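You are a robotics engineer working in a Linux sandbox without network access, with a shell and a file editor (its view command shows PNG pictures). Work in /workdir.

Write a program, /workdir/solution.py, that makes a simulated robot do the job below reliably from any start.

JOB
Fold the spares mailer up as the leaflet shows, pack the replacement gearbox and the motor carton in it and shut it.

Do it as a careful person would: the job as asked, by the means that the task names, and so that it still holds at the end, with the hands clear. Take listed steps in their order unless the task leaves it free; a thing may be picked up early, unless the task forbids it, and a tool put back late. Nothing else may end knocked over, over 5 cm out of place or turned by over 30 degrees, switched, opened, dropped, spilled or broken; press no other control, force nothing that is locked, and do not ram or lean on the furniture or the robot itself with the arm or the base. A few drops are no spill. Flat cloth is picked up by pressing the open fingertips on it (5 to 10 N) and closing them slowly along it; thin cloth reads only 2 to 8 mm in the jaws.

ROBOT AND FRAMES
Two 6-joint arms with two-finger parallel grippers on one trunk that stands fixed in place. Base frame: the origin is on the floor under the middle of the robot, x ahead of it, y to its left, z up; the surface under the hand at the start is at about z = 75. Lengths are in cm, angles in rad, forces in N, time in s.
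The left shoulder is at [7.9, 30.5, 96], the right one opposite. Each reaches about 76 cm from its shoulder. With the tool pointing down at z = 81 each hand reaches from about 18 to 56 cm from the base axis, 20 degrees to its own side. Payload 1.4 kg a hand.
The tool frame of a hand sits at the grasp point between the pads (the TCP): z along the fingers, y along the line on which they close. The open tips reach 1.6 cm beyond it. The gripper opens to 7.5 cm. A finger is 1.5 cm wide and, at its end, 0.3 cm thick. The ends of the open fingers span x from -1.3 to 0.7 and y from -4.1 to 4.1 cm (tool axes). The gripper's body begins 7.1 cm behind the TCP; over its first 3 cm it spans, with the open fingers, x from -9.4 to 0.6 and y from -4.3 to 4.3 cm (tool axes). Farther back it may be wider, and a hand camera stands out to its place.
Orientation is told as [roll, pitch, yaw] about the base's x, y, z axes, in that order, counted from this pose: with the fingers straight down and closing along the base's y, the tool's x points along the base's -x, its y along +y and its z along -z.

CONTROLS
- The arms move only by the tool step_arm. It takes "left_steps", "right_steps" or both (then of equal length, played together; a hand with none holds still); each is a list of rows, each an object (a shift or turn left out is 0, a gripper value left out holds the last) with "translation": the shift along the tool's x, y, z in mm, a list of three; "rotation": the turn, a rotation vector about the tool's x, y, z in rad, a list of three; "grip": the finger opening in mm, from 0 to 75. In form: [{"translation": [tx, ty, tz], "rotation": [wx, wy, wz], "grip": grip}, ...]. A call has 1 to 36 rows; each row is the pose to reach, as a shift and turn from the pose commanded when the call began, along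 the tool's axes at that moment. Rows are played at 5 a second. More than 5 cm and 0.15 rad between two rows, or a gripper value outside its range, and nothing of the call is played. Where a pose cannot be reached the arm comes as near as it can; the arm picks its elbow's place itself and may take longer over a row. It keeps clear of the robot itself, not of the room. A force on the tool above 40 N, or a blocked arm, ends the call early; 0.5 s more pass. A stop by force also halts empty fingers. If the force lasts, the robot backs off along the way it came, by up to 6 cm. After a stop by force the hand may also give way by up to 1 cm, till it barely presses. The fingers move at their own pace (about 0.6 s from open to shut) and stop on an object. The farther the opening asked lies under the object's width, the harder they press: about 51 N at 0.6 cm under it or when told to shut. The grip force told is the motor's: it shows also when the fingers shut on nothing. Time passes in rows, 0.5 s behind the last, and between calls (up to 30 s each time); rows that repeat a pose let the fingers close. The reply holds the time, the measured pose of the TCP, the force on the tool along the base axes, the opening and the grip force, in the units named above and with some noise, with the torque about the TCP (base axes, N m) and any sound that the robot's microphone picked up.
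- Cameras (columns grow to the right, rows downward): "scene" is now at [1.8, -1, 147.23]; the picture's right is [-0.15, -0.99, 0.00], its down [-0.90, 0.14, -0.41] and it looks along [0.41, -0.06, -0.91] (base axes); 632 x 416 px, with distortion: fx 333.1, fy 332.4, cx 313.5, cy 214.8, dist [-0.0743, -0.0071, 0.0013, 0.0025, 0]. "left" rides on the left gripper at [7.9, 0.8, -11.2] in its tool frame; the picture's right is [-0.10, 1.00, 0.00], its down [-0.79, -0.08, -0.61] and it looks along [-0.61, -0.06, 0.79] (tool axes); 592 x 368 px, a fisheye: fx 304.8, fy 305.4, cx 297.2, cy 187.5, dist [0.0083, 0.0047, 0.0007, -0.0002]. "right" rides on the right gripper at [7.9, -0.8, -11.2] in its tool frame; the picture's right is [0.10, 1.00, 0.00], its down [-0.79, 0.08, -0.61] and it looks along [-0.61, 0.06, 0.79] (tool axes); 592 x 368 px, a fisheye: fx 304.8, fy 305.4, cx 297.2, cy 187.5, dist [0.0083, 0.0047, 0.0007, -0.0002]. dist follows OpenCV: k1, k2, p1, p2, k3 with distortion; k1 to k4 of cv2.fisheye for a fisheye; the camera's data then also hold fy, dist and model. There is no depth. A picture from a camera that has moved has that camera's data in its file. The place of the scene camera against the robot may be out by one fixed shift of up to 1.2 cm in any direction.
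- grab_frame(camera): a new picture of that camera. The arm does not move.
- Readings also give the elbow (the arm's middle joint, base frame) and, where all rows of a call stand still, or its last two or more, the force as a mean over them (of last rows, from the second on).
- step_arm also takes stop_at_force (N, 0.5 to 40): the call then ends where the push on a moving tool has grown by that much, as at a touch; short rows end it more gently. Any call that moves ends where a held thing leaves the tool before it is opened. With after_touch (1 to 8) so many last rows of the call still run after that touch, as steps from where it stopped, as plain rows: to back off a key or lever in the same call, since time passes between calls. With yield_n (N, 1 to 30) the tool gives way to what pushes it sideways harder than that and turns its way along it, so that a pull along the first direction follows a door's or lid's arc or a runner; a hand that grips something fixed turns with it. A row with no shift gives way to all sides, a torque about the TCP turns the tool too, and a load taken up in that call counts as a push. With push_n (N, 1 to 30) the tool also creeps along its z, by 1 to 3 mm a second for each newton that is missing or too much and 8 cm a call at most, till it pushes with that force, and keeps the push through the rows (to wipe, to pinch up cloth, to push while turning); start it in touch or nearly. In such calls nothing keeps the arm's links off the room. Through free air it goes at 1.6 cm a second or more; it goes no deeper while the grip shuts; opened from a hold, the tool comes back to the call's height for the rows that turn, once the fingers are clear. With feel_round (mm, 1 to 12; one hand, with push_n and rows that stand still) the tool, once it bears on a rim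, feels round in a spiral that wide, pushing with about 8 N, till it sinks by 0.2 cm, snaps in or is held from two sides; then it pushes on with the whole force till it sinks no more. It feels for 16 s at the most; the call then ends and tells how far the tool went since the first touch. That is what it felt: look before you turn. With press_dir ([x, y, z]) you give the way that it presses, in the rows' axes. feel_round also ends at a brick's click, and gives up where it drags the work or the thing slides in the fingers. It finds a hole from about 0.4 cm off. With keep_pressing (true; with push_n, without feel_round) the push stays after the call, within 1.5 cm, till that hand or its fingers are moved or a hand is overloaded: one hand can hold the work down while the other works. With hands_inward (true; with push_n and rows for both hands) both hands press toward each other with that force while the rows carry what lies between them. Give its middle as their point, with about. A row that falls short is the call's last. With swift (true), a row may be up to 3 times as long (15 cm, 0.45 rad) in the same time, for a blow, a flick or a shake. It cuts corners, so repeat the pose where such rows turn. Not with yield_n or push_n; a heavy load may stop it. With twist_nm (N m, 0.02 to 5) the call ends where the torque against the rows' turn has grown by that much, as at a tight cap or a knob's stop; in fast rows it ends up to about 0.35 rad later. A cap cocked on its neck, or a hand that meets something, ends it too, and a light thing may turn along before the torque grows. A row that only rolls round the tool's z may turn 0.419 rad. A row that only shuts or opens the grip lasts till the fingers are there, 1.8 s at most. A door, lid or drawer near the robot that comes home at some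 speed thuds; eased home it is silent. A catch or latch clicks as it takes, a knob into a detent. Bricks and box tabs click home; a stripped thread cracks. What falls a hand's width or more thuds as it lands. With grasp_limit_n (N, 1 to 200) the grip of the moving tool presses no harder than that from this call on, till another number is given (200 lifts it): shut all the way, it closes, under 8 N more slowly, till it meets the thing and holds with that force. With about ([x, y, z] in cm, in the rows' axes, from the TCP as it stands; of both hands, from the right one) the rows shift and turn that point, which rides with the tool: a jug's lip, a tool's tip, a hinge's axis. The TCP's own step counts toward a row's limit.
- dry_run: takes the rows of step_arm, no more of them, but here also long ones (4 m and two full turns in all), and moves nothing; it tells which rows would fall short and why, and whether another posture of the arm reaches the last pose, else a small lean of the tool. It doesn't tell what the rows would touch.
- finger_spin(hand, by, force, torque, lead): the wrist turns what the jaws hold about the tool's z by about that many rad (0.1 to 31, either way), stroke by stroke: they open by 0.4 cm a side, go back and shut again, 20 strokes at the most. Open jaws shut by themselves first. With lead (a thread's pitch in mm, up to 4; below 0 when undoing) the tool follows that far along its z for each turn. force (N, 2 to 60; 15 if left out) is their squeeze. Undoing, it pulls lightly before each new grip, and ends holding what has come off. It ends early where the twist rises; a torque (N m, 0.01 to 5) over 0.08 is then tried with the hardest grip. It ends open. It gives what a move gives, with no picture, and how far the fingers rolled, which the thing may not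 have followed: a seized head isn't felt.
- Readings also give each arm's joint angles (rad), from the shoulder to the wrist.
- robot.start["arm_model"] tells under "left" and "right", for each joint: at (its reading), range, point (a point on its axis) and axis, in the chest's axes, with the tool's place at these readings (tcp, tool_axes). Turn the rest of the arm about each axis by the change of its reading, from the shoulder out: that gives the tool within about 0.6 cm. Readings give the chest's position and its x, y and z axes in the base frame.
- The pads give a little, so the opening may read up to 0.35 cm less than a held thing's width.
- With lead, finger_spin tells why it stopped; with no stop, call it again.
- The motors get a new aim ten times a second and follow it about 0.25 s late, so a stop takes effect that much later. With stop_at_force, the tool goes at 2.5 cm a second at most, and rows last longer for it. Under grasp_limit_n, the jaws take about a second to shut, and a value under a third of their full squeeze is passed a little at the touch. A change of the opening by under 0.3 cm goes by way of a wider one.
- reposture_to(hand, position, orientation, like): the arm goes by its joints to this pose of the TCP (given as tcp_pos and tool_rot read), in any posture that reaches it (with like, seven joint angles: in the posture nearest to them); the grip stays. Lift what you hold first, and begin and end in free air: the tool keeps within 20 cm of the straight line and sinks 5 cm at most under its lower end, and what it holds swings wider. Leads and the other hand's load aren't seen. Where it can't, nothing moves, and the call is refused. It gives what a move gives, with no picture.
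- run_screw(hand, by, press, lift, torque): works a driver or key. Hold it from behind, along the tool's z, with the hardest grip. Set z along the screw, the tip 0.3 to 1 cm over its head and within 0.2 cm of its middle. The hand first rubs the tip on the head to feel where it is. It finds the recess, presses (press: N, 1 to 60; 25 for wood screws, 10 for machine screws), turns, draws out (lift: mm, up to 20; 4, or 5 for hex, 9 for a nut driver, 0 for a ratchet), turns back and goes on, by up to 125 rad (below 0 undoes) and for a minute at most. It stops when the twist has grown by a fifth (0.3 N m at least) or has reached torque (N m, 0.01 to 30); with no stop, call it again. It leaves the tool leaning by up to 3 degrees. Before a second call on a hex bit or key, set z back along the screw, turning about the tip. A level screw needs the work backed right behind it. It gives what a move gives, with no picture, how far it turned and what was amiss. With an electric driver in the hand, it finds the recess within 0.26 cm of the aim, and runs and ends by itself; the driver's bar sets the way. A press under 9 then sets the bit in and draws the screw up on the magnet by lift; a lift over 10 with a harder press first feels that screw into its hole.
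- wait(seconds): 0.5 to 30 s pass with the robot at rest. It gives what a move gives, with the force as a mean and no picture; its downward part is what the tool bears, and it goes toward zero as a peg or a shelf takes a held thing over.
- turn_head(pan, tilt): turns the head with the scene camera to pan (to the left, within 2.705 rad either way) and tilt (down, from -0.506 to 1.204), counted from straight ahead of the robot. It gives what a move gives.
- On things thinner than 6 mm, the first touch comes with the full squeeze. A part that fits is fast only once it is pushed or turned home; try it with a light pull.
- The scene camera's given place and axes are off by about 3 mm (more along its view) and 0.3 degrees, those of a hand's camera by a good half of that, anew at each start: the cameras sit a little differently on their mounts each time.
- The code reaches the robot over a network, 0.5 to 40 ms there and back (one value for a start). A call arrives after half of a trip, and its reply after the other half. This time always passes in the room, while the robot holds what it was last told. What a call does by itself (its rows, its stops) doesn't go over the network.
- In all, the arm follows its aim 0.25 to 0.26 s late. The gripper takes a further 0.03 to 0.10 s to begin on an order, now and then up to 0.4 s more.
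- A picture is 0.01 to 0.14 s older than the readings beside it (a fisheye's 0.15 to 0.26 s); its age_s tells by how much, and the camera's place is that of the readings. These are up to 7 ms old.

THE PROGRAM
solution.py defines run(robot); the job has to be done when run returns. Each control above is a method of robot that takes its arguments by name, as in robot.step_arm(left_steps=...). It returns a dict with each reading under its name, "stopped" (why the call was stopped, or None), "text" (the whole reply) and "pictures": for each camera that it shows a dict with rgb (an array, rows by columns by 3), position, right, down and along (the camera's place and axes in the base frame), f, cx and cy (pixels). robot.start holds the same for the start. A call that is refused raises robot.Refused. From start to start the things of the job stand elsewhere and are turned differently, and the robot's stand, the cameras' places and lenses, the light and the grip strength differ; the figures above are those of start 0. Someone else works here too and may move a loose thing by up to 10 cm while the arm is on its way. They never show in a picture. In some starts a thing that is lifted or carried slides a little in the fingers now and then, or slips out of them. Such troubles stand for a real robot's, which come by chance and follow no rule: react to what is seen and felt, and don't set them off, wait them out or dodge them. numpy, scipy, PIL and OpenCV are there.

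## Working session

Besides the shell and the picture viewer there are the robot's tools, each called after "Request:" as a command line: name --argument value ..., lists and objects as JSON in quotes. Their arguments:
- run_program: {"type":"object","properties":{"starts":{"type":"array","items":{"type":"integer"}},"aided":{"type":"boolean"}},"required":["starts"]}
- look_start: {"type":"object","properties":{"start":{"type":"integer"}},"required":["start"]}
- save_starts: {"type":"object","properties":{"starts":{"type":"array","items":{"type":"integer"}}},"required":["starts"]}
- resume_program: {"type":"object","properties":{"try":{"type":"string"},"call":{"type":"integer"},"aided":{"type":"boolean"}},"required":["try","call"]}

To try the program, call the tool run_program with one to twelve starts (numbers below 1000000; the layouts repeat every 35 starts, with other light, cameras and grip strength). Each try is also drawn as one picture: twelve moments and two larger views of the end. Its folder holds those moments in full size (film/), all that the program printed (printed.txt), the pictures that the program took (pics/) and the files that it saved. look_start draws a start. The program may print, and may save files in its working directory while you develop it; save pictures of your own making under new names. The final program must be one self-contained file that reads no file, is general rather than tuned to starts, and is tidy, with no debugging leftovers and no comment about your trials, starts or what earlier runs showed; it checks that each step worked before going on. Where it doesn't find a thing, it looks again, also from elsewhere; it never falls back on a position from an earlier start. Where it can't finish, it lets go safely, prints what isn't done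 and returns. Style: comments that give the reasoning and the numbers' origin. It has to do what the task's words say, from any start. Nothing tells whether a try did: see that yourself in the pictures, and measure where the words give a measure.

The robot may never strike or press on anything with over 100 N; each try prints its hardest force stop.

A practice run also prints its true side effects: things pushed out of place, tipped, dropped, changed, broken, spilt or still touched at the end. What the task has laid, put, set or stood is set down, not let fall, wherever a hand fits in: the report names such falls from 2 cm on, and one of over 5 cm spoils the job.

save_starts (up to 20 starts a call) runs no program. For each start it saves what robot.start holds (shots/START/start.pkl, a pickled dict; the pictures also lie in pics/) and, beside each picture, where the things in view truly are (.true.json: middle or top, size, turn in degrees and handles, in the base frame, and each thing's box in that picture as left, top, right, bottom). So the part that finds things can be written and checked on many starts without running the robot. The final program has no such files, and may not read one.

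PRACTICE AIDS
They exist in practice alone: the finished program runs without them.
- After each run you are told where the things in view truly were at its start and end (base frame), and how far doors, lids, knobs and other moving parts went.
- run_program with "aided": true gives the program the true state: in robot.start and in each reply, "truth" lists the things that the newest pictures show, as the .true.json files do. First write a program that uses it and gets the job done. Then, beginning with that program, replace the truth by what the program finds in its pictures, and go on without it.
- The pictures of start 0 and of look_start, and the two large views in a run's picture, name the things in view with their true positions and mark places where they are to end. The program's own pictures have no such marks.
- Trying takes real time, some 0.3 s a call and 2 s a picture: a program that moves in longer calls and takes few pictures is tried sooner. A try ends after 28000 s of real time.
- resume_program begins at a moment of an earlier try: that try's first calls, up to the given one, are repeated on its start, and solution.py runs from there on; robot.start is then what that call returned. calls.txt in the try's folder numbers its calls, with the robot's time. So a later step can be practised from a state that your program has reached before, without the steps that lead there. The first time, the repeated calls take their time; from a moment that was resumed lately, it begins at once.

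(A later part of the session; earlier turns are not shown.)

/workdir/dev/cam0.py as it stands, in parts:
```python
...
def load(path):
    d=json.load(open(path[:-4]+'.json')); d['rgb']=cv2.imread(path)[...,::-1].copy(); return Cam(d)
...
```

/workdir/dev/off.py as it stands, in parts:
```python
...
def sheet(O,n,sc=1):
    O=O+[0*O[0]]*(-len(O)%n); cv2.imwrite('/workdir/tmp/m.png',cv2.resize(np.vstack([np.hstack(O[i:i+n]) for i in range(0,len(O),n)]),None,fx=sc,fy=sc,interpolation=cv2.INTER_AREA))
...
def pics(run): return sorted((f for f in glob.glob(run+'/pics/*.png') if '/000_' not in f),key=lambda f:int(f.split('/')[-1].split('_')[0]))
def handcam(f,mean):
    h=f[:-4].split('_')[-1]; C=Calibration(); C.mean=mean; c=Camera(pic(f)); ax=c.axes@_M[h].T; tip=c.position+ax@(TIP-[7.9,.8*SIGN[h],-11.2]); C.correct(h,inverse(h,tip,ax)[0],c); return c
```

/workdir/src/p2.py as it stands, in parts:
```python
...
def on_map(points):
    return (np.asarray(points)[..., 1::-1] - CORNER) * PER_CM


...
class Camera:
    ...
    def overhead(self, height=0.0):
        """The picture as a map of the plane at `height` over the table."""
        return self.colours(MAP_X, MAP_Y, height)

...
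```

```bash
cd /workdir && sed -n 401,900p src/p3.py
```

```text
        self.move({work: self.lift_off(work) + [w(10, 2.5, 11, 45, 10), w(27, 2, 9, 55, 10), w(26.5, 2, 1, 55, 10),
                                                w(23, 2, 1, 55, 10), w(18, 2, 1.8, 55, 10)]})
        # First by the lid, which opens a gap under the wall itself; then by the wall.
        crease = Crease(w(HALF_WIDTH, 2, 0).tip, w.u, UP)
        self.crank(work, crease, [(20, 13.5, 55, 10), (50, 13, 62, 10), (90, 12.5, 55, 10)], 2)
        self.move({work: [w(9.5, 2, 12.5, 58, 10), w(15, 2, 11, 62, 10), w(19.5, 2, 7, 64, 10),
                          w(19, 2, 1.8, 66, 10), w(12, 2, 1.2, 66, 10)]})
        self.move({work: w(9.2, 2, 1.1, 66, 10)}, 7)
        way = [(30, 4.8, 66, 10), (90, 4.8, 60, 10), (126, 4.7, 52, 10), (152, 4.7, 42, 10)]
        self.crank(work, crease, way[:3], 7.5)
        self.eyes.look({"back wall": 130, "lid": 3})
        # From here on this finger holds the blank down, and the other hand must make room for the lid.
        h = self.side(hold)
        front = Crease(h(HALF_WIDTH, 2.5, 0).tip, h.u, UP)
        back = self.uncrank(hold, front, [(100, 0, 58, 10), (140, 0, 48, 10)], 93)
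        self.move({hold: [pose.pushing(-2 * h.u) for pose in back], work: self.bearing(work, -3.8 * w.u - 5 * UP)}, 8)
        self.eyes.look({"front wall": 105, "back wall": 130})
        w = self.side(work)
        crease = Crease(w(HALF_WIDTH, 2, 0).tip, w.u, UP)
        self.crank(work, crease, way, 11, 0.1)
        self.move({work: self.bearing(work, -16 * UP - 7 * w.u)}, 8)
        self.arms.wait(20)              # a held crease goes on setting, with a time constant of 7 s
        self.move({work: self.uncrank(work, crease, way, 70) + [w(16, 2, 3, 62, 10), w(24, 4, 8, 50, 10)],
                   hold: back[-1:] * 5 + [h(11, 2.5, 5, 55, 10), h(18, 4, 9, 30, 10)]}, 10)

    # ---- the ends: the box faces the robot, and each hand folds the end on its side

    def ears(self, work):
        self.hold(OTHER[work])
        w = self.side(work)
        self.move({work: [w(20, 0, 10, 30, 20), w(17, -7.5, 2, 45, 25)]})
        back_ear = [(45, 3.2, 45, 25, 0), (90, 3.2, 45, 25, -20), (136, 3.1, 42, 30, -38)]
        front_ear = [(0, 3.1, 30, 42, 0), (45, 3.1, 30, 35, 0), (90, 3.1, 35, 25, 0), (115, 3.1, 35, 15, 15),
                     (135, 3.1, 35, 5, 35)]
        for end, way, force in ((-1, back_ear, 1.6), (1, front_ear, 2.2)):
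            crease, axes = Crease(w(8.49, end * 4.75, 1.7).tip, w.u, -end * w.v), w.lean(*way[0][2:])
            self.move({work: [Pose(tip, axes) for tip in (w(15, end * 7, 1.8).tip, crease.at(-35, 3.3),
                                                          crease.at(10, 3.2))]})
            self.crank(work, crease, way, force, 0.25, 30)
            self.arms.wait(10)
            self.move({work: self.uncrank(work, crease, way, 70) + [w(15, end, 2, 30, 35)]})

    @staticmethod
    def rolled(hand):
        """The angles of a side wall whose tab is in its slot."""
        return {f"{hand} outer wall": 89, f"{hand} wall top": 80, f"{hand} inner wall": 100}

    def side_wall(self, work):
        self.hold(OTHER[work])
        w, clicks = self.side(work), self.arms.clicks
        if self.eyes.angle[f"{OTHER[work]} outer wall"] < 45:
            # The lid's weight has the back wall sag, and its ear would stick out above the roll.
            self.move({work: [w(17, -6, 8, 55, 15), w(15, -11, 10, 55, 15), w(10.5, -11, 10, 55, 15)]})
            self.move({work: w(10.5, -4.5, 10.5, 55, 15)}, 8)
            self.move({work: [w(11, -8.5, 10, 55, 15), w(16, -8.5, 9, 55, 15)]}, 8)
        if self.eyes.angle[f"{work} inner wall"] < 80:
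            self.roll(work)
        for _ in range(2):
            if self.arms.clicks == clicks:
                self.check(self.rolled(work))
                self.seat(work)

    def roll(self, work):
        """Raise a side wall and roll it over the ears between the fingers."""
        hold, clicks = OTHER[work], self.arms.clicks
        w, held = self.side(work), self.arms.aim[hold]
        # The holding hand tips the box, so that the other gets under the wall.
        self.move({work: [w(20, 1, 5, 50, 15), w(24, 1.5, 1.8, 55, 15)]})
        tilt, pivot = turn(np.radians(7) * np.cross(w.u, UP)), w(-HALF_LENGTH, 0, 0).tip
        self.move({hold: [held.pushing(0), Pose(pivot + tilt @ (held.tip - pivot), tilt @ held.axes)]}, 8)
        self.move({work: [w(22.5, 1.5, 1.4, 55, 15), w(19, 1.5, 1.4, 55, 15)]}, 10)
        self.move({hold: [held.pushing(0), held]}, 8)

        def rolling(wall, bend, out, grip=0.0, back=30, v=0.3):
            """The inner fingertip on the inner wall, 3.8 cm from the roll, which is 6.3 cm from the base."""
            u = HALF_LENGTH + 6.3 * cosd(wall) + 3.8 * cosd(wall + bend) + 0.3 * sind(wall + bend)
            z = 6.3 * sind(wall) + 3.8 * sind(wall + bend) - 0.3 * cosd(wall + bend)
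            return w(u + grip / 2 * cosd(out), v, z - grip / 2 * sind(out), out, back, grip)

        self.move({work: [rolling(20, 0, 55, 0, 15, 1.5), rolling(40, 5, 55, 0, 15, 1.5), rolling(60, 10, 50, 0, 20, 1),
                          rolling(78, 15, 40), rolling(88, 25, 30)]}, 12)
        for pose in (rolling(92, 45, 25, 6.5), rolling(93, 70, 22, 6.5), rolling(92, 90, 20, 6.5),
                     rolling(90, 108, 20, 5.5), rolling(90, 125, 10, 4.2), rolling(90, 140, 3, 3.2),
                     w(7.9, 0.3, 2.5, 0, 30, 2.4)):
            force = self.arms.exerted(work)     # each pose is led by most of the force that the last one needed
            self.move({work: pose.pushing(force * min(0.85, 5 / max(np.linalg.norm(force), 0.1)))}, 12)
        # Close on the three layers, 0.95 cm together, and draw the tab down until it clicks or the pads slide.
        z = self.height(work)
        self.move({work: [w(8, 0.3, z + 0.1, 0, 30, 2), w(8.4, 0.3, z + 0.3, 0, 30, 0.95)]}, 5, settle=3)
        for force in (6, 12, 18):
            if self.arms.clicks == clicks and self.height(work) > z - 0.8:
                self.move({work: w(8.4, 0.3, z - 0.3, 0, 30, 0.9).pushing(-force * UP)}, 5, settle=3)
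        self.move({work: self.bearing(work)}, 8)
        opened = w(8.4, 0.3, z, 0, 30, 3.5)
        self.move({work: opened}, 5, settle=3)
        self.move({work: [opened.backed(6), w(17, 3, 10, 30, 20, 3.5)]})

    def seat(self, work):
        """Press on a roll's inner edge until its tab clicks home."""
        w, clicks = self.side(work), self.arms.clicks
        top = w(6.9, 0, 6.3, 58, 15)
        self.move({work: [w(12, 0, 11, 58, 15), top.raised(2)]})
        for force in (10, 16, 22, 28):
            if self.arms.clicks == clicks:
                self.move({work: top.pushing(force * (0.25 * w.u - UP))}, 4, settle=2)
        self.move({work: self.lift_off(work) + [w(17, 3, 10, 30, 20)]}, 12)

    def wing(self, work):
        """Fold a wing of the upright lid: in a pinch up to square, as the lid would give way, then by a push."""
        self.hold(OTHER[work])
        w, angle = self.side(work), self.eyes.angle
        slope, start = angle["back wall"] + angle["lid"], angle[f"{work} wing"]
        along, normal = sind(slope) * UP - cosd(slope) * w.v, cosd(slope) * UP + sind(slope) * w.v
        crease = Crease(w(7.7, -5.3, 5.8).tip + 5 * along, w.u, normal)

        def holding(bend, grip=0.0):
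            flap = crease.along(bend)
            axes = tool_axes(-unit(flap + 0.7 * along), unit(0.7 * flap - along))
            return Pose(crease.at(bend, 2.5) - 0.8 * along, axes, grip)

        def pushing(out, ahead, *lean, grip=4.0):
            """The outer fingertip `out` from the crease and `ahead` of the lid."""
            axes, finger = w.lean(*lean), crease.point - 0.5 * along + out * w.u + ahead * normal
            return Pose(finger - grip / 2 * SIGN[work] * axes[:, 1], axes, grip)

        first = np.clip(start, 30, 88)
        grasp = holding(first, 5.5).shifted(crease.at(start, 3.4) - crease.at(first, 3.4))
        self.move({work: [w(17, 3, 10, 30, 20, 3.5), grasp.backed(6), grasp]})
        self.pinch(work, holding(first))
        self.move({work: [holding((first + 88) / 2), holding(88)]}, 10)
        self.move({work: [pushing(0.2, 2.6, 3, 52, grip=2), pushing(0.1, 3.1, 8, 52).pushing(-1.5 * w.u)]}, 4, settle=1)
        self.move({work: [pushing(-1.5, 2.7, 25, 52).pushing(-2.3 * w.u - normal),
                          pushing(-3, 0.3, 38, 55).pushing(-2.2 * w.u - 1.5 * normal)]}, 6)
        self.arms.wait(12)
        self.move({work: [pushing(-1.5, 3, 38, 50), pushing(0.7, 4, 30, 50), pushing(2.5, 7, 30, 45),
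                          w(20, 3, 13, 30, 20)]}, 12)

    # ---- the parts

    def locate(self, name):
        """Where a part lies on the table, by the head camera or else by the hands'; the hands must be parked."""
        for pan in PANS:
            self.eyes.snap(pan)
            place = self.eyes.find_part(name)
            if place is not None:
                return place
        for hand, x, y in [(hand, x, y) for x, y in ((48, 36), (33, 32), (52, 14)) for hand in HANDS]:
            spot = np.array([x, SIGN[hand] * y])
            self.move({hand: self.arms.sweep(hand, Side(hand, (*spot, 0))(0, 12, 23, 0, 15, 7.5))}, settle=2)
            place = self.eyes.find_part(name, self.eyes.from_hand(hand), spot, 22)
            self.park(hand)
            if place is not None:
                return place
        raise Failed(f"the {name} is not to be seen")

    def crowding(self, pose):
        """By how much a hand's bulk comes nearer than 3 cm to the card that stands up from the table."""
        share = np.linspace(0, 1, 8)[:, None, None]
        edges = np.vstack([(corners + share * (np.roll(corners, 1, 0) - corners)).reshape(-1, 3)
                           for corners, _ in fold(self.eyes.place, self.eyes.angle).values()])
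        gaps = np.linalg.norm(edges[edges[:, 2] > TABLE + 1, None] - pose.bulk(), axis=2)
        return 5 - gaps.min(initial=5)

    def grasp_for(self, place):
        """The hand, the pose and its lean to grip a part across its width; rolled aside only if need be."""
        options = [(abs(roll) + cost + 30 * (SIGN[hand] * place[1] < 0), hand, roll, lean, flip)
                   for hand in HANDS for roll in range(-33, 34, 3) for flip in (0, np.pi)
                   for cost, lean in ((0, 22), (1, 33), (7, 6), (8, -12))]
        fitting = []
        for cost, hand, roll, lean, flip in sorted(options):
            if fitting and cost > min(fitting)[0]:
                break
            axes = Rotation.from_euler("ZXY", [place[2] + flip, np.radians(roll), -np.radians(lean)]).as_matrix()
            grasp = Pose([place[0], place[1], TABLE + 0.5 + 1.2 * abs(sind(roll))], axes @ TOOL_DOWN, 6.5)
            way = [grasp.backed(8), grasp.backed(4), grasp]
            room = min(self.arms.room(hand, pose) for pose in way[::2])
            # Close to the robot, only dry_run knows all that the arm keeps clear of.
            if room > 0.06 and (place[0] > 35 or self.arms.reaches(hand, [way[0], grasp.shifted([-0.5, 0, 0])])):
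                cost += 20 * max(0.3 - room, 0) + 15 * max(map(self.crowding, way))
                fitting.append((cost, len(fitting), hand, grasp, lean))
        if not fitting:
            raise Failed("a part lies out of reach")
        return min(fitting)[2:]

    def handy(self, place):
        """Whether a part can be gripped with enough lean for the gripper's body to pass between the wings."""
        return self.grasp_for(place)[2] > 20

    def pick(self, name, place):
        """Lift a part from about `place`; gives the hand and its lean."""
        hand, grasp, lean = self.grasp_for(place)
        for _ in range(4):
            # A last look from close by is more exact, and shows if someone has moved the part.
            above, before, last_hand = grasp.backed(8), grasp, hand
            if abs(place[1] - self.eyes.place[1]) < 16:     # come down from above the open lid
                self.move({hand: self.arms.sweep(hand, above.raised(15))})
            for view in (above, above.raised(7)):
                self.move({hand: self.arms.sweep(hand, view)}, settle=2)
                seen = self.eyes.find_part(name, self.eyes.from_hand(hand), place)
                if seen is not None:
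                    break
            else:
                raise Failed(f"the hand's camera doesn't see the {name}")
            place = seen
            hand, grasp, lean = self.grasp_for(place)
            if hand != last_hand:
                self.withdraw()
            elif np.linalg.norm(grasp.tip - before.tip) + 4 * np.linalg.norm(turn_of(grasp.axes @ before.axes.T)) < 3.5:
                break
        else:
            raise Failed(f"the {name} shows in a new place at each look")
        self.move({hand: [grasp.backed(4), grasp.raised(1.8 * abs(grasp.axes[2, 1]))]}, 10)
        self.taken_from = grasp.gripping(0)
        self.move({hand: self.taken_from}, settle=2)
        self.carry(hand, [self.taken_from.backed(4)])
        return hand, lean

    def carry(self, hand, path, speed=20):
        """Move a part that is held, and make sure that it still is."""
        if self.holds_part(hand):
            self.move({hand: path}, speed, settle=1)
        if not self.holds_part(hand):
            raise Failed("the part isn't in the fingers")

    def put_down(self, hand, pose, over=4):
        self.carry(hand, self.arms.sweep(hand, pose.backed(over)))
        self.carry(hand, [pose.backed(1), pose], 10)
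        self.move({hand: pose.gripping(6)}, settle=1)
        self.move({hand: pose.gripping(6).backed(7)})

    def set_aside(self, name, place):
        """Move a part to a free spot nearby that is out of the way and easy to reach."""
        length, width, _ = PARTS[name]
        hand, lean = self.pick(name, place)
        mailer = paint(self.eyes.outline(self.eyes.place, self.eyes.angle)) > 0
        on_table, out_of_way = (cv2.erode(distance_from(mask), np.ones((int(length * PER_CM), 1))) - width / 2
                                for mask in (~self.free | mailer, self.busy))
        stretch = np.hypot(MAP_X - SHOULDER[0], abs(MAP_Y) - SHOULDER[1]) - 25 * sind(lean)    # of the wrist
        cost = (np.hypot(MAP_X - place[0], MAP_Y - place[1]) / 5 + (stretch - 39).clip(0)
                - 9 * np.minimum(on_table, 4) - 6 * np.minimum(out_of_way, 2))
        cost[(MAP_X < 35) | (MAP_Y * SIGN[hand] < 0) | (abs(MAP_Y) > 48) | (stretch > 46)] = np.inf
        spot = [MAP_X.flat[cost.argmin()], MAP_Y.flat[cost.argmin()], TABLE + 0.55]
        self.put_down(hand, Pose(spot, turn([0, -np.radians(lean), 0]) @ TOOL_DOWN))
        self.park(hand)

    def packed(self, name):
        """Whether a part lies in the box, within the 13.6 cm that the wings leave free when they come down.

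        The gearbox must also be far enough back to leave room for the carton.
        """
        there = self.eyes.find_in_box(name)
        return there is not None and abs(there[0]) < (13.6 - PARTS[name][0]) / 2 and (name != "gearbox" or there[1] < -1.4)

    def pack(self, name):
        """Set a part down in the box: the gearbox along the back wall, the carton a finger's width before it."""
        if self.holder or np.any(abs(self.way_to_middle()) > [4, 4, 0.3]):
            self.hold(self.holder or "left")
            self.let_go()
            self.park()
            self.eyes.look()
        if self.packed(name):
            return
        u, v, there = 0, -2.6 if name == "gearbox" else 1.6, self.eyes.find_in_box(name)

        def at(u, v, z, grip=0.0):
            """The nearer the lid, the more the hand rolls away from it; in front it lets the head see the part."""
            w, roll = self.side(hand), np.interp(v, (-2.6, 1.6, 3), (14, 0, -9))
            return Pose(w(u, v, z).tip, w.lean(0, roll) @ w.lean().T @ w.lean(lean, 0, 90), grip)

        if there is None:
            place = self.locate(name)
            if not self.handy(place):
                self.set_aside(name, place)
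                place = self.locate(name)
            hand, lean = self.pick(name, place)
            if abs(place[1] - self.eyes.place[1]) < 16:
                self.carry(hand, [self.taken_from.raised(23), at(21, 3, 23)])
            # Low over the table, then over the side wall and in front of the wing.
            self.carry(hand, self.arms.sweep(hand, at(21, 3, 5)) + [at(17, 4, 8.3), at(0, 4, 8.3), at(0, 3, 8)])
            if name == "gearbox":       # it has only 2 cm to spare at each end, and may have slid in the fingers
                self.eyes.snap()
                there = self.eyes.find_in_box(name, self.height(hand) - 0.9)
                if there is None:
                    raise Failed("the gearbox hangs askew in the fingers")
                u = -SIGN[hand] * there[0]
            self.carry(hand, [at(u, 1.6, 7.6), at(u, v, 3.5), at(u, v, 1.1)], 8)
        else:                           # it is in the box already, but not where it should be
            hand, lean = "left" if there[0] > 0 else "right", 22
            there = abs(there[0]), np.clip(there[1], -2.6, 2.2)
            self.move({hand: self.arms.sweep(hand, at(20, 4, 10)) + [at(there[0], 4, 9), at(there[0], 1.6, 8)]})
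            self.move({hand: [at(there[0], 0.8 * there[1], z, 4.2) for z in (4, 1.1)]}, 8)
            self.move({hand: at(*there, 1.1)}, 5, settle=2)
            self.carry(hand, [at(*there, 1.6), at(0, v, 1.6), at(0, v, 1.1)], 5)
        opened = PARTS[name][1] + 0.45
        self.move({hand: at(u, v, 1.1, opened)}, settle=1)
        self.move({hand: at(u, v, 3.5, opened)}, 8)
        self.move({hand: [at(u, 1.6, 8, opened), at(0, 4, 9), at(20, 5, 11)]})
        self.park()
        self.eyes.look()
        if not self.packed(name):
            raise Failed(f"the {name} doesn't lie right in the box")

    # ---- the lid

    def fold_tuck(self):
        """Pinch the tuck flap and bend it by 116 degrees, pushing the lid back so that it doesn't fold instead."""
        work, hold = "left", "right"
        self.hold(hold)
        w, angle, held = self.side(work), self.eyes.angle, self.arms.aim[hold]
        hinge = Crease(w(3.7, -HALF_WIDTH - HEIGHT * cosd(angle["back wall"]), 5.95).tip, w.v, UP)

        def holding(lid, flap, grip=0.0, force=0.0):
            """On the flap, with the lid and the flap so many degrees above the level."""
            axes = tool_axes(-cosd(42) * hinge.along(flap) - sind(42) * w.u,
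                             cosd(42) * w.u - sind(42) * hinge.along(flap))
            return Pose(hinge.at(lid, LID) + 2.5 * hinge.along(flap), axes, grip, force * hinge.along(lid + 90))

        lid = 180 - angle["back wall"] - angle["lid"]
        flap = lid - angle["tuck flap"]
        first = min(flap, 85)
        grasp = holding(lid, first, 5.5).shifted(3.6 * (hinge.along(flap) - hinge.along(first)))
        self.move({work: [w(20, 0, 18, 35, 10, 5.5, 45), grasp.backed(6), grasp]})
        self.pinch(work, holding(lid, first))
        self.move({work: [holding(112, 50, 0, 2), holding(136, 12, 0, 3)],
                   hold: [held.pushing(held.force + pull * w.v) for pull in (1.5, 3.5)]}, 8)
        self.arms.wait(10)
        grasp = holding(112, 55)
        self.move({work: grasp, hold: held}, 8)
        self.move({work: grasp.gripping(4)}, settle=1)
        self.move({work: [grasp.gripping(4).backed(6), w(20, -3, 16, 45, 15), w(26, 4, 14, 20, 10)]})

    def lower_lid(self):
        """Turn the box sideways, and press lid and flap down like a roof with the open right hand astride."""
        if np.any(abs(self.way_to_middle(SIDEWAYS)) > [4, 6, 0.3]):
            self.hold("right", SIDEWAYS)
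            self.let_go()
            self.eyes.look()
        w, h, angle = self.side("right"), self.side("left"), self.eyes.angle
        foot = Crease(w(HALF_WIDTH, 0, CARD / 2).tip, h.u, UP)
        start, rest = 180 - angle["lid"] - angle["back wall"], angle["tuck flap"]

        def astride(rise, bend, forward=0.0, down=0.0, wall=89):
            """One fingertip on the lid, which is `rise` above the level, and the other on the flap."""
            ridge = foot.at(180 - wall, HEIGHT) + LID * foot.along(rise)
            near = ridge - 2 * foot.along(rise) + CARD / 2 * foot.along(rise + 90)
            far = ridge + 3.3 * foot.along(rise - bend) + CARD / 2 * foot.along(rise - bend + 90)
            out, span = foot.polar(foot.point + far - near)
            out = max(out, 10)
            return Pose(near + span / 2 * foot.along(out), w.lean(out, 8), span, forward * h.u - down * UP)

        # The left hand keeps the box from sliding away.
        first, stop = astride(start, rest, wall=angle["back wall"]), h(HALF_WIDTH + CARD, 0, 3, 55, 10)
        self.move({"left": [h(14, 0, 8, 55, 10), stop.shifted(2 * h.u)], "right": [first.backed(8), first.backed(4)]})
        self.move({"left": stop, "right": first}, 6)
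        way = [(start - 10, rest + 10, 2, 2.5), (min(start - 12, 75), rest + 15, 2, 3),
               (min(start - 14, 60), rest + 15, 1, 3), (45, rest + 12, 0, 3), (26, rest, 0, 3)]
        self.move({"right": [astride(*row) for row in way],
                   "left": [stop.pushing(-h.u)] * 2 + [stop.shifted(by * h.u) for by in (0, 3, 7)]}, 7, settle=2)
        self.move({"right": [astride(45, rest), astride(62, rest).backed(2), w(12, 0, 12, 60, 8, 7)],
                   "left": [h(13, 0, 5, 50, 10), h(14, 0, 14, 30, 10)]}, 10)

    def shut(self):
        """The left hand steers the flap in; the open right hand backs the box and presses the lid home."""
        w, h, angle = self.side("left"), self.side("right"), self.eyes.angle
        hinge = Crease(h(HALF_WIDTH + 0.1, 0, 6).tip, w.u, UP)
        start, rest = 180 - angle["lid"] - angle["back wall"], angle["tuck flap"]

        def on_flap(rise, bend, out, push):
            normal = hinge.along(rise - bend + 90)
            tip = hinge.at(rise, LID) + 4 * hinge.along(rise - bend) + CARD * normal
            return Pose(tip, w.lean(out, 8), 0, -push * normal)

        def behind(out, forward=0.0, down=0.0):
            """One fingertip on the back wall; as the lean lessens, the other comes down on the lid."""
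            tip = h(HALF_WIDTH + 0.2, 0, 3.6).tip + 3.5 * hinge.along(out)
            return Pose(tip, h.lean(out, 8), 7, forward * w.u - down * UP)

        self.move({"left": w(14, 0, 14, 30, 10), "right": h(12, 0, 12, 60, 8, 7)})
        if start > 22:                  # else the flap is behind the front wall already
            touch = on_flap(start, rest, 25, 0)
            self.move({"left": touch.raised(3), "right": behind(66).shifted(3 * h.u)})
            self.move({"left": [touch, on_flap(max(start - 10, 40), rest + 12, 25, 1.5)],
                       "right": [behind(66).shifted(2 * h.u), behind(66, 0.5)]}, 5)
            # Bent past square with the lid still high, the flap's edge passes over the front wall.
            for flap, back in (((44, 88, 32, 2.7), (66, 2)), ((45, 104, 40, 3.8), (66, 3.2)),
                               ((47, 118, 42, 4.5), (66, 4)), ((36, 117, 42, 4.5), (58, 4)),
                               ((26, 110, 42, 4), (44, 4, 2))):
                self.move({"left": on_flap(*flap), "right": behind(*back)}, 4)
            self.move({"left": [on_flap(21, 95, 42, 2), w(6, 0, 7.5, 45, 8), w(11, 0, 9, 45, 8)],
                       "right": [behind(39, 2.5, 3.5), behind(39, 1, 3.5)]}, 6)
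        else:
            self.move({"left": w(11, 0, 9, 45, 8), "right": [behind(39).shifted(2 * h.u + 3 * UP), behind(39)]}, 8)
        self.move({"right": [behind(30, 0.5, 5), behind(21, 0, 10)], "left": w(7.5, 0, 3.8, 55, 8)}, 4)
        # Squeeze the long walls upright, and hold it all shut until the creases have set.
        front = w(HALF_WIDTH + CARD, 0, 3.8, 55, 8)
        self.move({"right": [behind(21, 0, 7), behind(21, 10, 5), behind(21, 10, 9)],
                   "left": [front, front.pushing(-8.5 * w.u)]}, 4, settle=1)
        self.arms.wait(20)
        self.move({"right": [behind(21, 0, 4), behind(21), behind(21).shifted(h.u + 6 * UP)],
                   "left": [front, front.shifted(w.u), w(10, 0, 6, 55, 8)]}, 5)
        # From above, a lid that is ajar looks much like a shut one; from behind, its edge stands out.
        self.park("left")
        self.move({"right": h(14, 0, 8, 30, 0, 7.5, 90)}, settle=2)
        gap = self.eyes.lid_height("right") - HEIGHT - CARD
        self.park()
        if gap > 0.8:
            raise Failed(f"the lid stands {gap:.1f} cm open")


def run(robot):
    job = Job(robot)
    stages = job.stages()
    for what, step, hoped in stages:
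        try:
            job.insist(step, hoped)
        except (Failed, robot.Refused) as trouble:
            print(f"Could not {what}: {trouble}.")
            print("Not done either:", ", ".join(stage[0] for stage in stages) or "nothing else")
            return
    print("The mailer is folded, packed and shut.")
```

```bash
cd /workdir && cat dev/l.sh dev/s.sh; for s in 114 128 132 173; do echo == $s; grep -n -B6 -A4 "FAILED" runs/058_start$s/log.txt | cut -c1-220; done
```

```text
#!/bin/bash
# l.sh RUNDIR-suffix from to : filtered log between sim times
cd /workdir; cat runs/$1/log.txt | sed 's/array//g; s/^#\([0-9]*\)/\1 ##/; s/\[ */[/g; s/ *\]/]/g; s/\([^ ]\)  */\1 /g' | awk -v a=$2 -v b=$3 '/^[0-9]/{t=$1+0} t>=a&&t<=b' | cut -c1-${4:-190}
#!/bin/bash
# s.sh RUN : troubles and ends of each start
cd /workdir; for D in runs/$1*; do echo "== $D"; grep -E "^   !|Traceback|Error|lid_height|^#.* end" $D/log.txt | grep -v "heard: click'\]\|row [0-9] (.* hand): the held thing left" | sed "s/array//g; s/\([^ ]\)  */\1 /g" | cut -c1-${2:-170}; done
== 114
55-91 crank+19: R[5.5 2.8 4.8]F[1 0 1]w0.00 | 
56-92 crank+19: R[3.2 2.6 4.9]F[ 0  0 -1]w0.00 | 
57-93 crank+19: R[2.  2.9 3.2]F[-1  0 -1]w0.00 | 
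58-94 crank+19: R[0.9 3.1 2. ]F[-1  0 -1]w0.00 | 
59-95 front_wall+10: R[1.5 3.9 0.5]F[-4  0 -9]w0.00 | 
60-95 look call 77 pic 32 cost 6 at [43.  -1.3] 360  F:4
61:   ! FAILED check+4 the front wall stays at 4 degrees
62-97 withdraw+3: L[2.1 2.1 0.8]F[-1  0 -1]w0.00 R[1.2 3.6 0.8]F[ 0  0 -1]w0.00 | 
63-99 withdraw+12: L[7.1 3.7 4.9]F[2 0 1]w0.00 | 
64-101 withdraw+13: L[ 7.2  3.8 23. ]F[0 0 1]w0.00 | 
65-102 withdraw+12: R[6.5 4.9 4.9]F[2 1 1]w0.00 | 
== 128
16-30 pick+9: L[30.5 14.2  7.4]F[0 0 0]w6.46 | 
17-   find gearbox hand pic 14 [22.8 15.2 63. ] None
18-37 pick+9: L[28.2 15.1  8.3]F[0 0 0]w6.46 | 
19-   find gearbox hand pic 15 [23.  15.8 66. ] None
20-44 pick+9: L[31.4 14.5  7.3]F[0 0 0]w6.46 | 
21-   find gearbox hand pic 16 [22.8 15.2 63. ] None
22:   ! FAILED pick+22 the gearbox shows in a new place at each look
23-45 withdraw+3: L[31.4 14.5  7.3]F[0 0 0]w6.46 R[ 18.3 -11.3  26.8]F[0 0 0]w0.00 | 
24-47 withdraw+12: L[35.2 13.9 13.1]F[0 0 1]w7.47 | 
25-48 withdraw+13: L[35.3 13.7 23.3]F[1 0 2]w7.47 | 
26-49 withdraw+13: R[ 18.3 -11.3  26.8]F[0 0 0]w0.00 | 
--
192-357 crank+19: L[9.2 2.1 1.5]F[-1  0  0]w0.00 | 
193-358 crank+19: L[8.2 2.  1.4]F[-2  0 -1]w0.00 | 
194-359 crank+19: L[6.8 2.6 1.5]F[-2  2  0]w0.00 | 
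195-360 crank+19: L[6.3 3.  1.6]F[-1  2  0]w0.00 | 
196-374 ears+13: L[14.7  0.9  1.9]F[1 1 3]w0.00 | 
197-374 look call 267 pic 58 cost 6 at [43.8 -1.1] 269  
198:   ! FAILED check+4 the left front ear stays at 0 degrees
199-376 withdraw+3: L[14.7  1.   1.9]F[0 0 0]w0.00 R[3.4 4.9 3.7]F[-1  0 -1]w0.23 | 
200-378 withdraw+12: L[17.7  4.6  7. ]F[0 0 0]w0.00 | 
201-379 withdraw+13: L[18.   5.  22.8]F[ 0 -1 -1]w0.00 | 
202-382 withdraw+12: R[7.4 5.4 9. ]F[1 0 2]w1.75 | 
== 132
266-481 pick+9: R[46.9  0.4  8. ]F[ 0  0 -1]w6.54 | 
267-   find motor carton hand pic 58 [ 41.5 -48.  195. ] None
268-483 pick+9: R[47.7  4.7  7.7]F[0 0 1]w6.54 | 
269-   find motor carton hand pic 59 [ 45.8 -47.   15. ] None
270-485 pick+9: R[46.9  0.4  8.1]F[0 0 0]w6.54 | 
271-   find motor carton hand pic 60 [ 41.2 -48.  195. ] None
272:   ! FAILED pick+22 the motor carton shows in a new place at each look
273-486 withdraw+3: L[36.9 14.1 27. ]F[0 0 0]w0.00 R[46.9  0.4  8.2]F[ 0  0 -1]w6.54 | 
274-487 withdraw+13: L[36.9 14.1 27. ]F[0 0 0]w0.00 | 
275-489 withdraw+12: R[47.5  3.1 14.2]F[0 1 2]w7.50 | 
276-490 withdraw+13: R[47.5  3.  23.1]F[0 0 1]w7.50 | 
--
284-497 pick+9: R[46.8  0.7  8.1]F[ 0  0 -1]w6.48 | 
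285-   find motor carton hand pic 64 [ 41.5 -48.  195. ] None
286-499 pick+9: R[47.7  5.   7.7]F[0 0 1]w6.48 | 
287-   find motor carton hand pic 65 [ 45.8 -47.2  12. ] None
288-501 pick+9: R[46.9  0.7  8.1]F[ 0  0 -1]w6.48 | 
289-   find motor carton hand pic 66 [ 41.5 -48.  195. ] None
290:   ! FAILED pick+22 the motor carton shows in a new place at each look
291-502 withdraw+3: L[37.  13.9 27. ]F[0 0 0]w0.00 R[46.9  0.7  8.2]F[0 0 0]w6.48 | 
292-503 withdraw+13: L[37.  13.9 27. ]F[0 0 0]w0.00 | 
293-505 withdraw+12: R[47.4  3.4 14.3]F[0 0 1]w7.47 | 
294-506 withdraw+13: R[47.4  3.3 23.1]F[0 0 1]w7.47 | 
== 173
224-388 roll+26: L[8.3 0.4 2.4]F[0 0 1]w0.94 | 
225-389 roll+29: L[8.6 1.  1.5]F[ 0  0 -4]w0.94 | 
226-390 roll+30: L[8.5 0.7 1.4]F[0 1 1]w0.92 | 
227-392 roll+32: L[8.5 0.5 2. ]F[0 1 2]w3.52 | 
228-394 roll+33: L[17.1  3.  10.1]F[0 0 0]w3.52 | 
229-394 look call 249 pic 50 cost 1 at [41.8  1.8] 268  
230:   ! FAILED check+4 the left outer wall stays at 2 degrees
231-396 withdraw+3: L[16.7  3.3 10.1]F[0 1 1]w3.52 R[3.5 4.9 4.2]F[ 1  0 -1]w0.26 | 
232-398 withdraw+12: L[19.9  5.6 15.4]F[1 1 2]w5.02 | 
233-399 withdraw+13: L[20.   5.6 22.9]F[1 1 2]w5.02 | 
234-402 withdraw+12: R[7.8 5.4 9.5]F[0 0 1]w1.75 | 
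```

```bash
cd /workdir && cat dev/spy.py; cat dev/off.py
```

```text
# ================= DEV =================
import pickle, traceback, sys
np.set_printoptions(precision=1,suppress=True,linewidth=250)
SH={'front wall':'F','back wall':'B','lid':'LID','tuck flap':'T','left front ear':'lfe','right front ear':'rfe','left back ear':'lbe','right back ear':'rbe','left outer wall':'lo','right outer wall':'ro','left wall top':'lt','right wall top':'rt','left inner wall':'li','right inner wall':'ri','left wing':'lw','right wing':'rw'}
_T={}; _REC=[]; J=None
def tru(r):
    t=r.get('truth',[]); t=t['things'] if isinstance(t,dict) else t
    _T.update({x['name'].replace('lid wing','wing'):x for x in t}); return _T
def true_state():
    m=_T.get('spares mailer')
    if not m: return None,None
    return np.array([*m['centre'][:2],np.radians(m['yaw'])]),{k:_T.get('spares mailer '+k,{}).get('now',0) for k in PANELS}
_last={}
def tline(full=False):
    m=_T.get('spares mailer')
    if not m: return ''
    an=true_state()[1]; o=[]
    key=np.array([*m['centre'],m['yaw']/5,m['tilt']/3])
    if full or np.abs(key-_last.get('M',0)).max()>.35: _last['M']=key; o.append(f"M{m['centre']} {m['yaw']} t{m['tilt']}")
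    for k,v in an.items():
        if (full and abs(v)>=1.5) or abs(v-_last.get(k,0))>=2: _last[k]=v; o.append(f"{SH[k]}={v:.0f}")
    return ' '.join(o)
_out=open('log.txt','w')
def say(*a): print(*a,file=_out,flush=True)
def extra(r): return [l for l in r['text'].split('\n') if not l.startswith(('t:','left_','right_','left j','right j','chest','head','stops so'))]
def note(n,hands=HANDS):
    r=J.arms.reply; o=''
    for h in hands:
        s=Side(h,J.eyes.place if J.eyes.place is not None else (40,0,0)); A=np.array([s.u,s.v,UP]); o+=f" {h[0].upper()}{A@(J.arms.pose(h).tip-s.origin)}F{np.int32(np.round(A@J.arms.exerted(h)))}w{J.arms.width(h):.2f}"
    say(f"{r['t']:.0f} {n}:{o} |",tline())
def where(d=2):
    f=sys._getframe(d); return f"{f.f_code.co_name}+{f.f_lineno-f.f_code.co_firstlineno}"
class Spy:
    def __init__(s,r): s.r=r; s.start=r.start; s.Refused=r.Refused; tru(r.start); s.n=0; s.parts={}; s.scenes=0; s.pics=0
    def __getattr__(s,n):
        def f(**k):
            s.n+=1
            try: r=getattr(s.r,n)(**k)
            except s.Refused as e: say('   ! REFUSED',n,str(e)[:200]); raise
            tru(r); s.scenes+=k.get('camera')=='scene'; s.pics+=n=='grab_frame'
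            if n in ('step_arm','reposture_to','wait') and extra(r): say('   !',r['t'],f'call {s.n}',extra(r))
            for p in ('replacement gearbox','motor carton'):
                if p in _T:
                    key=np.array([*_T[p]['centre'],_T[p]['yaw']/10,_T[p]['tilt']/10])
                    if n=='grab_frame' and np.abs(key-s.parts.get(p,0)).max()>.5: s.parts[p]=key; say('   @',p,_T[p]['centre'],_T[p]['yaw'],_T[p]['tilt'],inbox(p))
            return r
        return f
def inbox(p):
    m=true_state()[0]
    if m is None or p not in _T: return ''
    d=about_z(-m[2])@(np.array(_T[p]['centre'])-[*m[:2],TABLE]); return f"box({-d[0]:.1f},{-d[1]:.1f},{d[2]:.1f})" if np.abs(d[:2]).max()<9 else ''
def snapshot():
    A,E=J.arms,J.eyes; pk=lambda d:{h:(p.tip,p.axes,p.grip,p.force) for h,p in d.items()}
    return dict(n=A.robot.n,scenes=A.robot.scenes,reply={k:v for k,v in A.reply.items() if k not in('pictures','truth')},sent=pk(A.sent),aim=pk(A.aim),mean=dict(A.error.mean),place=E.place.copy(),angle=dict(E.angle),rise=E.rise,backdrop=np.packbits(E.backdrop),true=true_state(),contrast=E.contrast,holder=J.holder,rack=A.rack,parts={p:_T.get(p) for p in ('replacement gearbox','motor carton')})
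def patch(cls,name):
    def d(f):
        old=getattr(cls,name); setattr(cls,name,lambda s,*a,**k:f(old,s,*a,**k))
    return d
@patch(Eyes,'fit')
def _(old,s,*a,**k):
    r=old(s,*a,**k); s.cost=min(getattr(s,'cost',1e9),r[0]); return r
@patch(Eyes,'look')
def _(old,s,*a,**k):
    before=s.place.copy(),dict(s.angle); s.cost=1e9
    try: return old(s,*a,**k)
    finally:
        p,an=true_state(); t=''
        if p is not None: d=s.place-p; d[2]=wrap(d[2]); t=f'err {d[:2]} {np.degrees(d[2]):.1f}'
        say(f"{s.arms.reply['t']:.0f} look call {s.arms.robot.n} pic {s.arms.robot.pics} cost {s.cost:.0f} at {s.place[:2]} {np.degrees(s.place[2]):.0f} {t} "+' '.join(f"{SH[k]}:{v:.0f}"+(f"({an[k]:.0f})" if an and abs(an[k]-v)>3 else '') for k,v in s.angle.items() if abs(v-before[1][k])>3 or (an and abs(an[k]-v)>8)))
        _REC.append(dict(snapshot(),before=before,args=(a,k))); pickle.dump(_REC,open('rec.pkl','wb'))
@patch(Eyes,'find_part')
def _(old,s,name,*a,**k):
    r=old(s,name,*a,**k); p=_T.get(name if name!='gearbox' else 'replacement gearbox')
    say(f"   find {name} {'hand' if a else 'head'} pic {s.arms.robot.pics}",None if r is None else r*[1,1,57.3],p and (p['centre'],p['yaw'])); return r
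@patch(Eyes,'find_in_box')
def _(old,s,name,*a,**k):
    r=old(s,name,*a,**k); say(f"   offset {name} pic {s.arms.robot.pics}",None if r is None else '%.1f,%.1f'%tuple(r),inbox(name if name!='gearbox' else 'replacement gearbox')); return r
for _n in ('lid_height','find_rack'):
    @patch(Eyes,_n)
    def _(old,s,*a,_n=_n,**k):
        r=old(s,*a,**k); say('  ',_n,r and np.round(r,1)); return r
@patch(Calibration,'learn')
def _(old,s,*a,**k):
    r=old(s,*a,**k)
    if not r: say('   ! view not learnt',a[0])
    return r
@patch(Arms,'move')
def _(old,s,paths,*a,**k):
    w=where(3)
    if w.startswith(('carry','pinch','park','put_down')): w=where(4)+'>'+w.split('+')[0]
    try: return old(s,paths,*a,**k)
    finally: note(w,list(paths))
@patch(Failed,'__init__')
def _(old,s,*a):
    old(s,*a); say('   ! FAILED',where(3),*a)
@patch(Job,'__init__')
def _(old,s,*a):
    global J
    J=s; old(s,*a)
@patch(Job,'insist')
def _(old,s,step,hoped):
    f=getattr(step,'func',step); say(f"#{s.arms.reply['t']:.0f} call {s.arms.robot.n} {f.__name__}{getattr(step,'args','')}",tline(True)); return old(s,step,hoped)
_run=run
def run(robot):
    try: _run(Spy(robot))
    except Exception as e: say(traceback.format_exc()[-900:]); print('CRASH',repr(e))
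    say(f"#{J.arms.reply['t']:.0f} end",tline(True))
"""offline: eyes on saved pictures"""
import sys,time,pickle
_g={}; exec(open('/workdir/dev/cam0.py').read(),_g); shot,flat_pose=_g['shot'],_g['flat_pose']
for f in ('p1','p2','p3'): exec(open(f'/workdir/src/{f}.py').read())
np.set_printoptions(precision=2,suppress=True,linewidth=200)
def note(*a): pass
class Fake:
    def __init__(s,d): s.start=d
    def grab_frame(s,camera): return s.start
def eyes_of(d): return Eyes(Arms(Fake(d),Calibration()))
def show(E,crop=None):
    im=np.uint8(E.rgb[...,::-1].clip(0,255)).copy(); im[~E.telling]=im[~E.telling]*.6+[60,0,60]; im=cv2.resize(im,None,fx=2,fy=2)
    for p in E.outline(E.place,E.angle)[1::2]: cv2.polylines(im,[np.int32((p*2+.5)*16)],True,(0,255,0),1,cv2.LINE_AA,4)
    if crop: c=np.int32(on_map(E.place)*2); im=np.pad(im,((300,300),(300,300),(0,0)))[c[1]+300-crop+60:c[1]+300+crop+60,c[0]+300-crop:c[0]+300+crop]
    return im[::-1,::-1].copy()
def sheet(O,n,sc=1):
    O=O+[0*O[0]]*(-len(O)%n); cv2.imwrite('/workdir/tmp/m.png',cv2.resize(np.vstack([np.hstack(O[i:i+n]) for i in range(0,len(O),n)]),None,fx=sc,fy=sc,interpolation=cv2.INTER_AREA))
import glob,json
def pic(path):
    d=json.load(open(path[:-4]+'.json')); d['rgb']=cv2.imread(path)[...,::-1].copy(); return d
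def recs(run):
    """yield (record, Eyes as before the look)"""
    con=None
    for e in pickle.load(open(run+'/rec.pkl','rb')):
        d=dict(e['reply'],pictures={'scene':pic(sorted(f for f in glob.glob(run+'/pics/*_scene.png') if '/000_' not in f)[e.get('scenes',2)-1])}); E=eyes_of(d); E.arms.error.mean=e['mean']; E.pan=0; E.rise=e['rise']
        E.backdrop=np.unpackbits(e['backdrop'])[:MAP_X.size].reshape(MAP_X.shape)>0; E.place,E.angle=e['before']
        con=e.get('contrast',con)
        if con is None: E.snap(); con=E.contrast
        E.contrast=con; yield e,E

_M=np.array([[.10,1,0],[-.79,.08,-.61],[-.61,.06,.79]]).T; _M={'right':turn(turn_of(_M)),'left':turn(turn_of(_M*[[-1,1,1],[1,-1,-1],[1,1,1]]))}
def pics(run): return sorted((f for f in glob.glob(run+'/pics/*.png') if '/000_' not in f),key=lambda f:int(f.split('/')[-1].split('_')[0]))
def handcam(f,mean):
    h=f[:-4].split('_')[-1]; C=Calibration(); C.mean=mean; c=Camera(pic(f)); ax=c.axes@_M[h].T; tip=c.position+ax@(TIP-[7.9,.8*SIGN[h],-11.2]); C.correct(h,inverse(h,tip,ax)[0],c); return c
```

```bash
cd /workdir && grep -n "find \|FAILED\|offset" runs/058_start132/log.txt | cut -c1-200; dev/l.sh 058_start128 0 130 150; ls runs/058_start132/pics | sed -n 110,150p | grep png | tr '\n' ' '
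```

```text
12:   find gearbox head pic 11 [ 32.2   9.  102. ] None
13:   find motor carton head pic 12 [ 41. -48. 198.] None
15:   find gearbox hand pic 13 [ 32.2   8.5 102. ] None
25:   find gearbox head pic 15 [35.  37.8  0. ] None
26:   find motor carton head pic 16 [ 41. -48. 198.] None
242:   offset gearbox pic 50 None 
243:   offset gearbox pic 50 None 
244:   find gearbox head pic 51 [35. 38.  3.] None
246:   find gearbox hand pic 52 [34.5 37.8  0. ] None
251:   offset gearbox pic 53 -0.4,4.0 
258:   offset gearbox pic 54 0.2,-2.1 
261:   offset motor carton pic 55 None 
262:   offset motor carton pic 55 None 
263:   find motor carton head pic 56 [ 41. -48. 198.] None
265:   find motor carton hand pic 57 [ 45.8 -47.2  12. ] None
267:   find motor carton hand pic 58 [ 41.5 -48.  195. ] None
269:   find motor carton hand pic 59 [ 45.8 -47.   15. ] None
271:   find motor carton hand pic 60 [ 41.2 -48.  195. ] None
272:   ! FAILED pick+22 the motor carton shows in a new place at each look
279:   offset motor carton pic 61 None 
280:   offset motor carton pic 61 None 
281:   find motor carton head pic 62 [ 41. -48. 198.] None
283:   find motor carton hand pic 63 [ 45.8 -47.2  12. ] None
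285:   find motor carton hand pic 64 [ 41.5 -48.  195. ] None
287:   find motor carton hand pic 65 [ 45.8 -47.2  12. ] None
289:   find motor carton hand pic 66 [ 41.5 -48.  195. ] None
290:   ! FAILED pick+22 the motor carton shows in a new place at each look
297:   offset motor carton pic 67 None 
298:   offset motor carton pic 67 None 
299:   find motor carton head pic 68 [ 41. -48. 198.] None
301:   find motor carton hand pic 69 [ 41.2 -48.2 195. ] None
312:   offset motor carton pic 70 -0.3,1.2 
315:   offset gearbox pic 71 0.4,-2.6 
0 ## call 0 survey 
3 survey+1>park: L[36. 10.5 27.1]F[0 1 1]w0.00 R[35.9 11.1 27.]F[0 -1 0]w0.00 | 
   find_rack [41.2 -54.8]
9 calibrate+5: L[39. 8.4 18.]F[0 0 0]w7.47 R[5.1 -10.4 17.9]F[0 0 1]w7.51 | 
11 calibrate+5: L[36.9 3.1 12.8]F[0 0 0]w7.47 R[0. -12.7 12.9]F[0 0 1]w7.51 | 
14 calibrate+5: L[32.8 4.7 12.]F[0 0 0]w7.47 R[-1.8 -8.6 12.]F[0 0 0]w7.51 | 
17 calibrate+7>park: L[48.1 17.6 26.9]F[-1 0 1]w0.00 R[18.2 -10.8 26.8]F[0 1 2]w0.00 | 
17 look call 14 pic 8 cost 1 at [26.4 -15.1] 247 
17 look call 15 pic 9 cost 1 at [26.4 -15.1] 247 
17 ## call 15 square_up 
17 look call 16 pic 10 cost 1 at [26.4 -15.1] 247 
   find gearbox head pic 11 [22.8 16. 63.] None
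   find motor carton head pic 12 [31.2 -38.2 327.] None
22 pick+9: L[29. 15.6 8.4]F[-1 0 -2]w6.46 | 
   find gearbox hand pic 13 [22.5 15. 66.] None
30 pick+9: L[30.5 14.2 7.4]F[0 0 0]w6.46 | 
   find gearbox hand pic 14 [22.8 15.2 63.] None
37 pick+9: L[28.2 15.1 8.3]F[0 0 0]w6.46 | 
   find gearbox hand pic 15 [23. 15.8 66.] None
44 pick+9: L[31.4 14.5 7.3]F[0 0 0]w6.46 | 
   find gearbox hand pic 16 [22.8 15.2 63.] None
   ! FAILED pick+22 the gearbox shows in a new place at each look
45 withdraw+3: L[31.4 14.5 7.3]F[0 0 0]w6.46 R[18.3 -11.3 26.8]F[0 0 0]w0.00 | 
47 withdraw+12: L[35.2 13.9 13.1]F[0 0 1]w7.47 | 
48 withdraw+13: L[35.3 13.7 23.3]F[1 0 2]w7.47 | 
49 withdraw+13: R[18.3 -11.3 26.8]F[0 0 0]w0.00 | 
54 withdraw+14>park: L[48. 17.5 27.1]F[0 0 0]w0.00 R[18.2 -10.7 27.]F[0 0 0]w0.00 | 
54 look call 57 pic 17 cost 1 at [26.4 -15.1] 247 
54 look call 58 pic 18 cost 1 at [26.4 -15.1] 247 
   find gearbox head pic 19 [22.8 16. 63.] None
   find motor carton head pic 20 [31.2 -38.2 327.] None
58 pick+9: L[28.9 15.5 8.3]F[0 0 0]w6.50 | 
   find gearbox hand pic 21 [22.5 15. 66.] None
66 pick+9: L[30.6 14.2 7.3]F[0 0 0]w6.50 | 
   find gearbox hand pic 22 [22.8 15.2 63.] None
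73 pick+9: L[28.3 15.1 8.3]F[0 0 -1]w6.50 | 
   find gearbox hand pic 23 [22.8 15.5 66.] None
76 pick+23: L[26.9 15.3 0.6]F[-1 0 -3]w6.50 | 
77 pick+25: L[26.8 15.4 0.6]F[-1 0 -2]w2.50 | 
78 pick+26>carry: L[27.4 15.5 4.5]F[0 0 0]w2.50 | 
81 put_down+1>carry: L[51.7 11.6 4.2]F[0 0 1]w2.50 | 
82 put_down+2>carry: L[51.4 12.4 1.5]F[0 1 -5]w2.50 | 
84 set_aside+12>put_down: L[51.2 12.6 0.7]F[0 0 0]w5.99 | 
84 set_aside+12>put_down: L[52.1 11.2 7.1]F[0 0 1]w5.99 | 
87 set_aside+13>park: L[48. 17.3 27.2]F[0 0 -1]w0.00 | 
87 look call 94 pic 24 cost 1 at [26.4 -15.1] 247 
   find gearbox head pic 25 [34.5 37.8 0.] None
   find motor carton head pic 26 [31.2 -38.2 327.] None
90 pick+9: R[18.2 -10.7 8.4]F[0 -2 -6]w6.52 | 
   find motor carton hand pic 27 [30.8 -38.5 327.] None
93 pick+23: R[19.8 -13.1 0.8]F[0 -1 -4]w6.52 | 
94 pick+25: R[19.7 -13.3 0.7]F[0 -1 -4]w2.72 | 
95 pick+26>carry: R[19.3 -11.7 4.2]F[0 0 1]w2.72 | 
97 put_down+1>carry: R[23. -17.6 4.3]F[0 0 0]w2.72 | 
99 put_down+2>carry: R[22.5 -18.8 0.8]F[0 -1 -4]w2.72 | 
100 set_aside+12>put_down: R[21.9 -18.5 0.9]F[1 -3 -6]w5.99 | 
101 set_aside+12>put_down: R[23.5 -16.5 6.6]F[1 1 4]w6.01 | 
103 set_aside+13>park: R[17.9 -10.6 26.8]F[0 1 2]w0.00 | 
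103 look call 115 pic 28 cost 1 at [26.4 -15.1] 247 
   find gearbox head pic 29 [34.5 37.8 0.] None
   find motor carton head pic 30 [35.5 -42.8 357.] None
108 slide_blank+26: L[6. 1.8 0.8]F[0 0 -10]w0.00 R[3.9 -22. 0.5]F[0 0 -9]w0.00 | 
114 slide_blank+27: L[22.2 -10.3 0.9]F[3 -2 -8]w0.00 R[3.4 -9.5 0.6]F[-2 4 -9]w0.00 | 
115 slide_blank+29: L[21.9 -10.3 4.9]F[0 -1 2]w0.00 R[3.6 -9.5 5.6]F[0 0 0]w0.00 | 
118 slide_blank+30>park: L[48.3 17.6 26.4]F[-1 1 4]w0.00 R[18.3 -10.6 27.]F[0 0 0]w0.00 | 
118 look call 123 pic 31 cost 1 at [32.2 -1.1] 197 
123 slide_blank+26: L[8.1 -2. 0.3]F[0 0 -7]w0.00 R[16.2 1.8 0.6]F[0 0 -10]w0.00 | 
127 slide_blank+27: L[6.9 -9.8 0.5]F[-2 -4 -10]w0.00 R[14.5 1.4 0.6]F[-3 -1 -7]w0.00 | 
128 slide_blank+29: L[6.8 -9.7 5.1]F[0 0 2]w0.00 R[14.4 1.7 5.4]F[0 0 1]w0.00 | 
293_left.png 299_scene.png 305_scene.png 306_scene.png 307_scene.png 309_right.png 311_right.png 313_right.png 315_right.png 321_scene.png 322_scene.png 324_right.png 326_right.png 328_right.png 330_right.png 336_scene.png 337_scene.png 339_right.png 349_scene.png 350_scene.png 351_scene.png 
```

```bash
cd /workdir && cat > tmp/t_c132.py <<'E'
exec(open('/workdir/dev/off.py').read())
run='runs/058_start132'
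P=pics(run)
R=pickle.load(open(run+'/rec.pkl','rb'))
e=R[-1]
O=[];O2=[]
for k in (57,58,69):
    f=P[k-1]; c=handcam(f,e['mean']); print(f)
    O.append(cv2.imread(f))
    m=c.overhead(2.0); cc=np.int32(on_map([43,-47])); 
    im=np.uint8(m[cc[1]-48:cc[1]+48,cc[0]-60:cc[0]+60,::-1].clip(0,255))[::-1,::-1]
    O2.append(cv2.resize(im,(592,368),interpolation=cv2.INTER_CUBIC))
sheet(O+O2,3)
E
python3 tmp/t_c132.py
```

```text
runs/058_start132/pics/309_right.png
runs/058_start132/pics/311_right.png
runs/058_start132/pics/339_right.png
```

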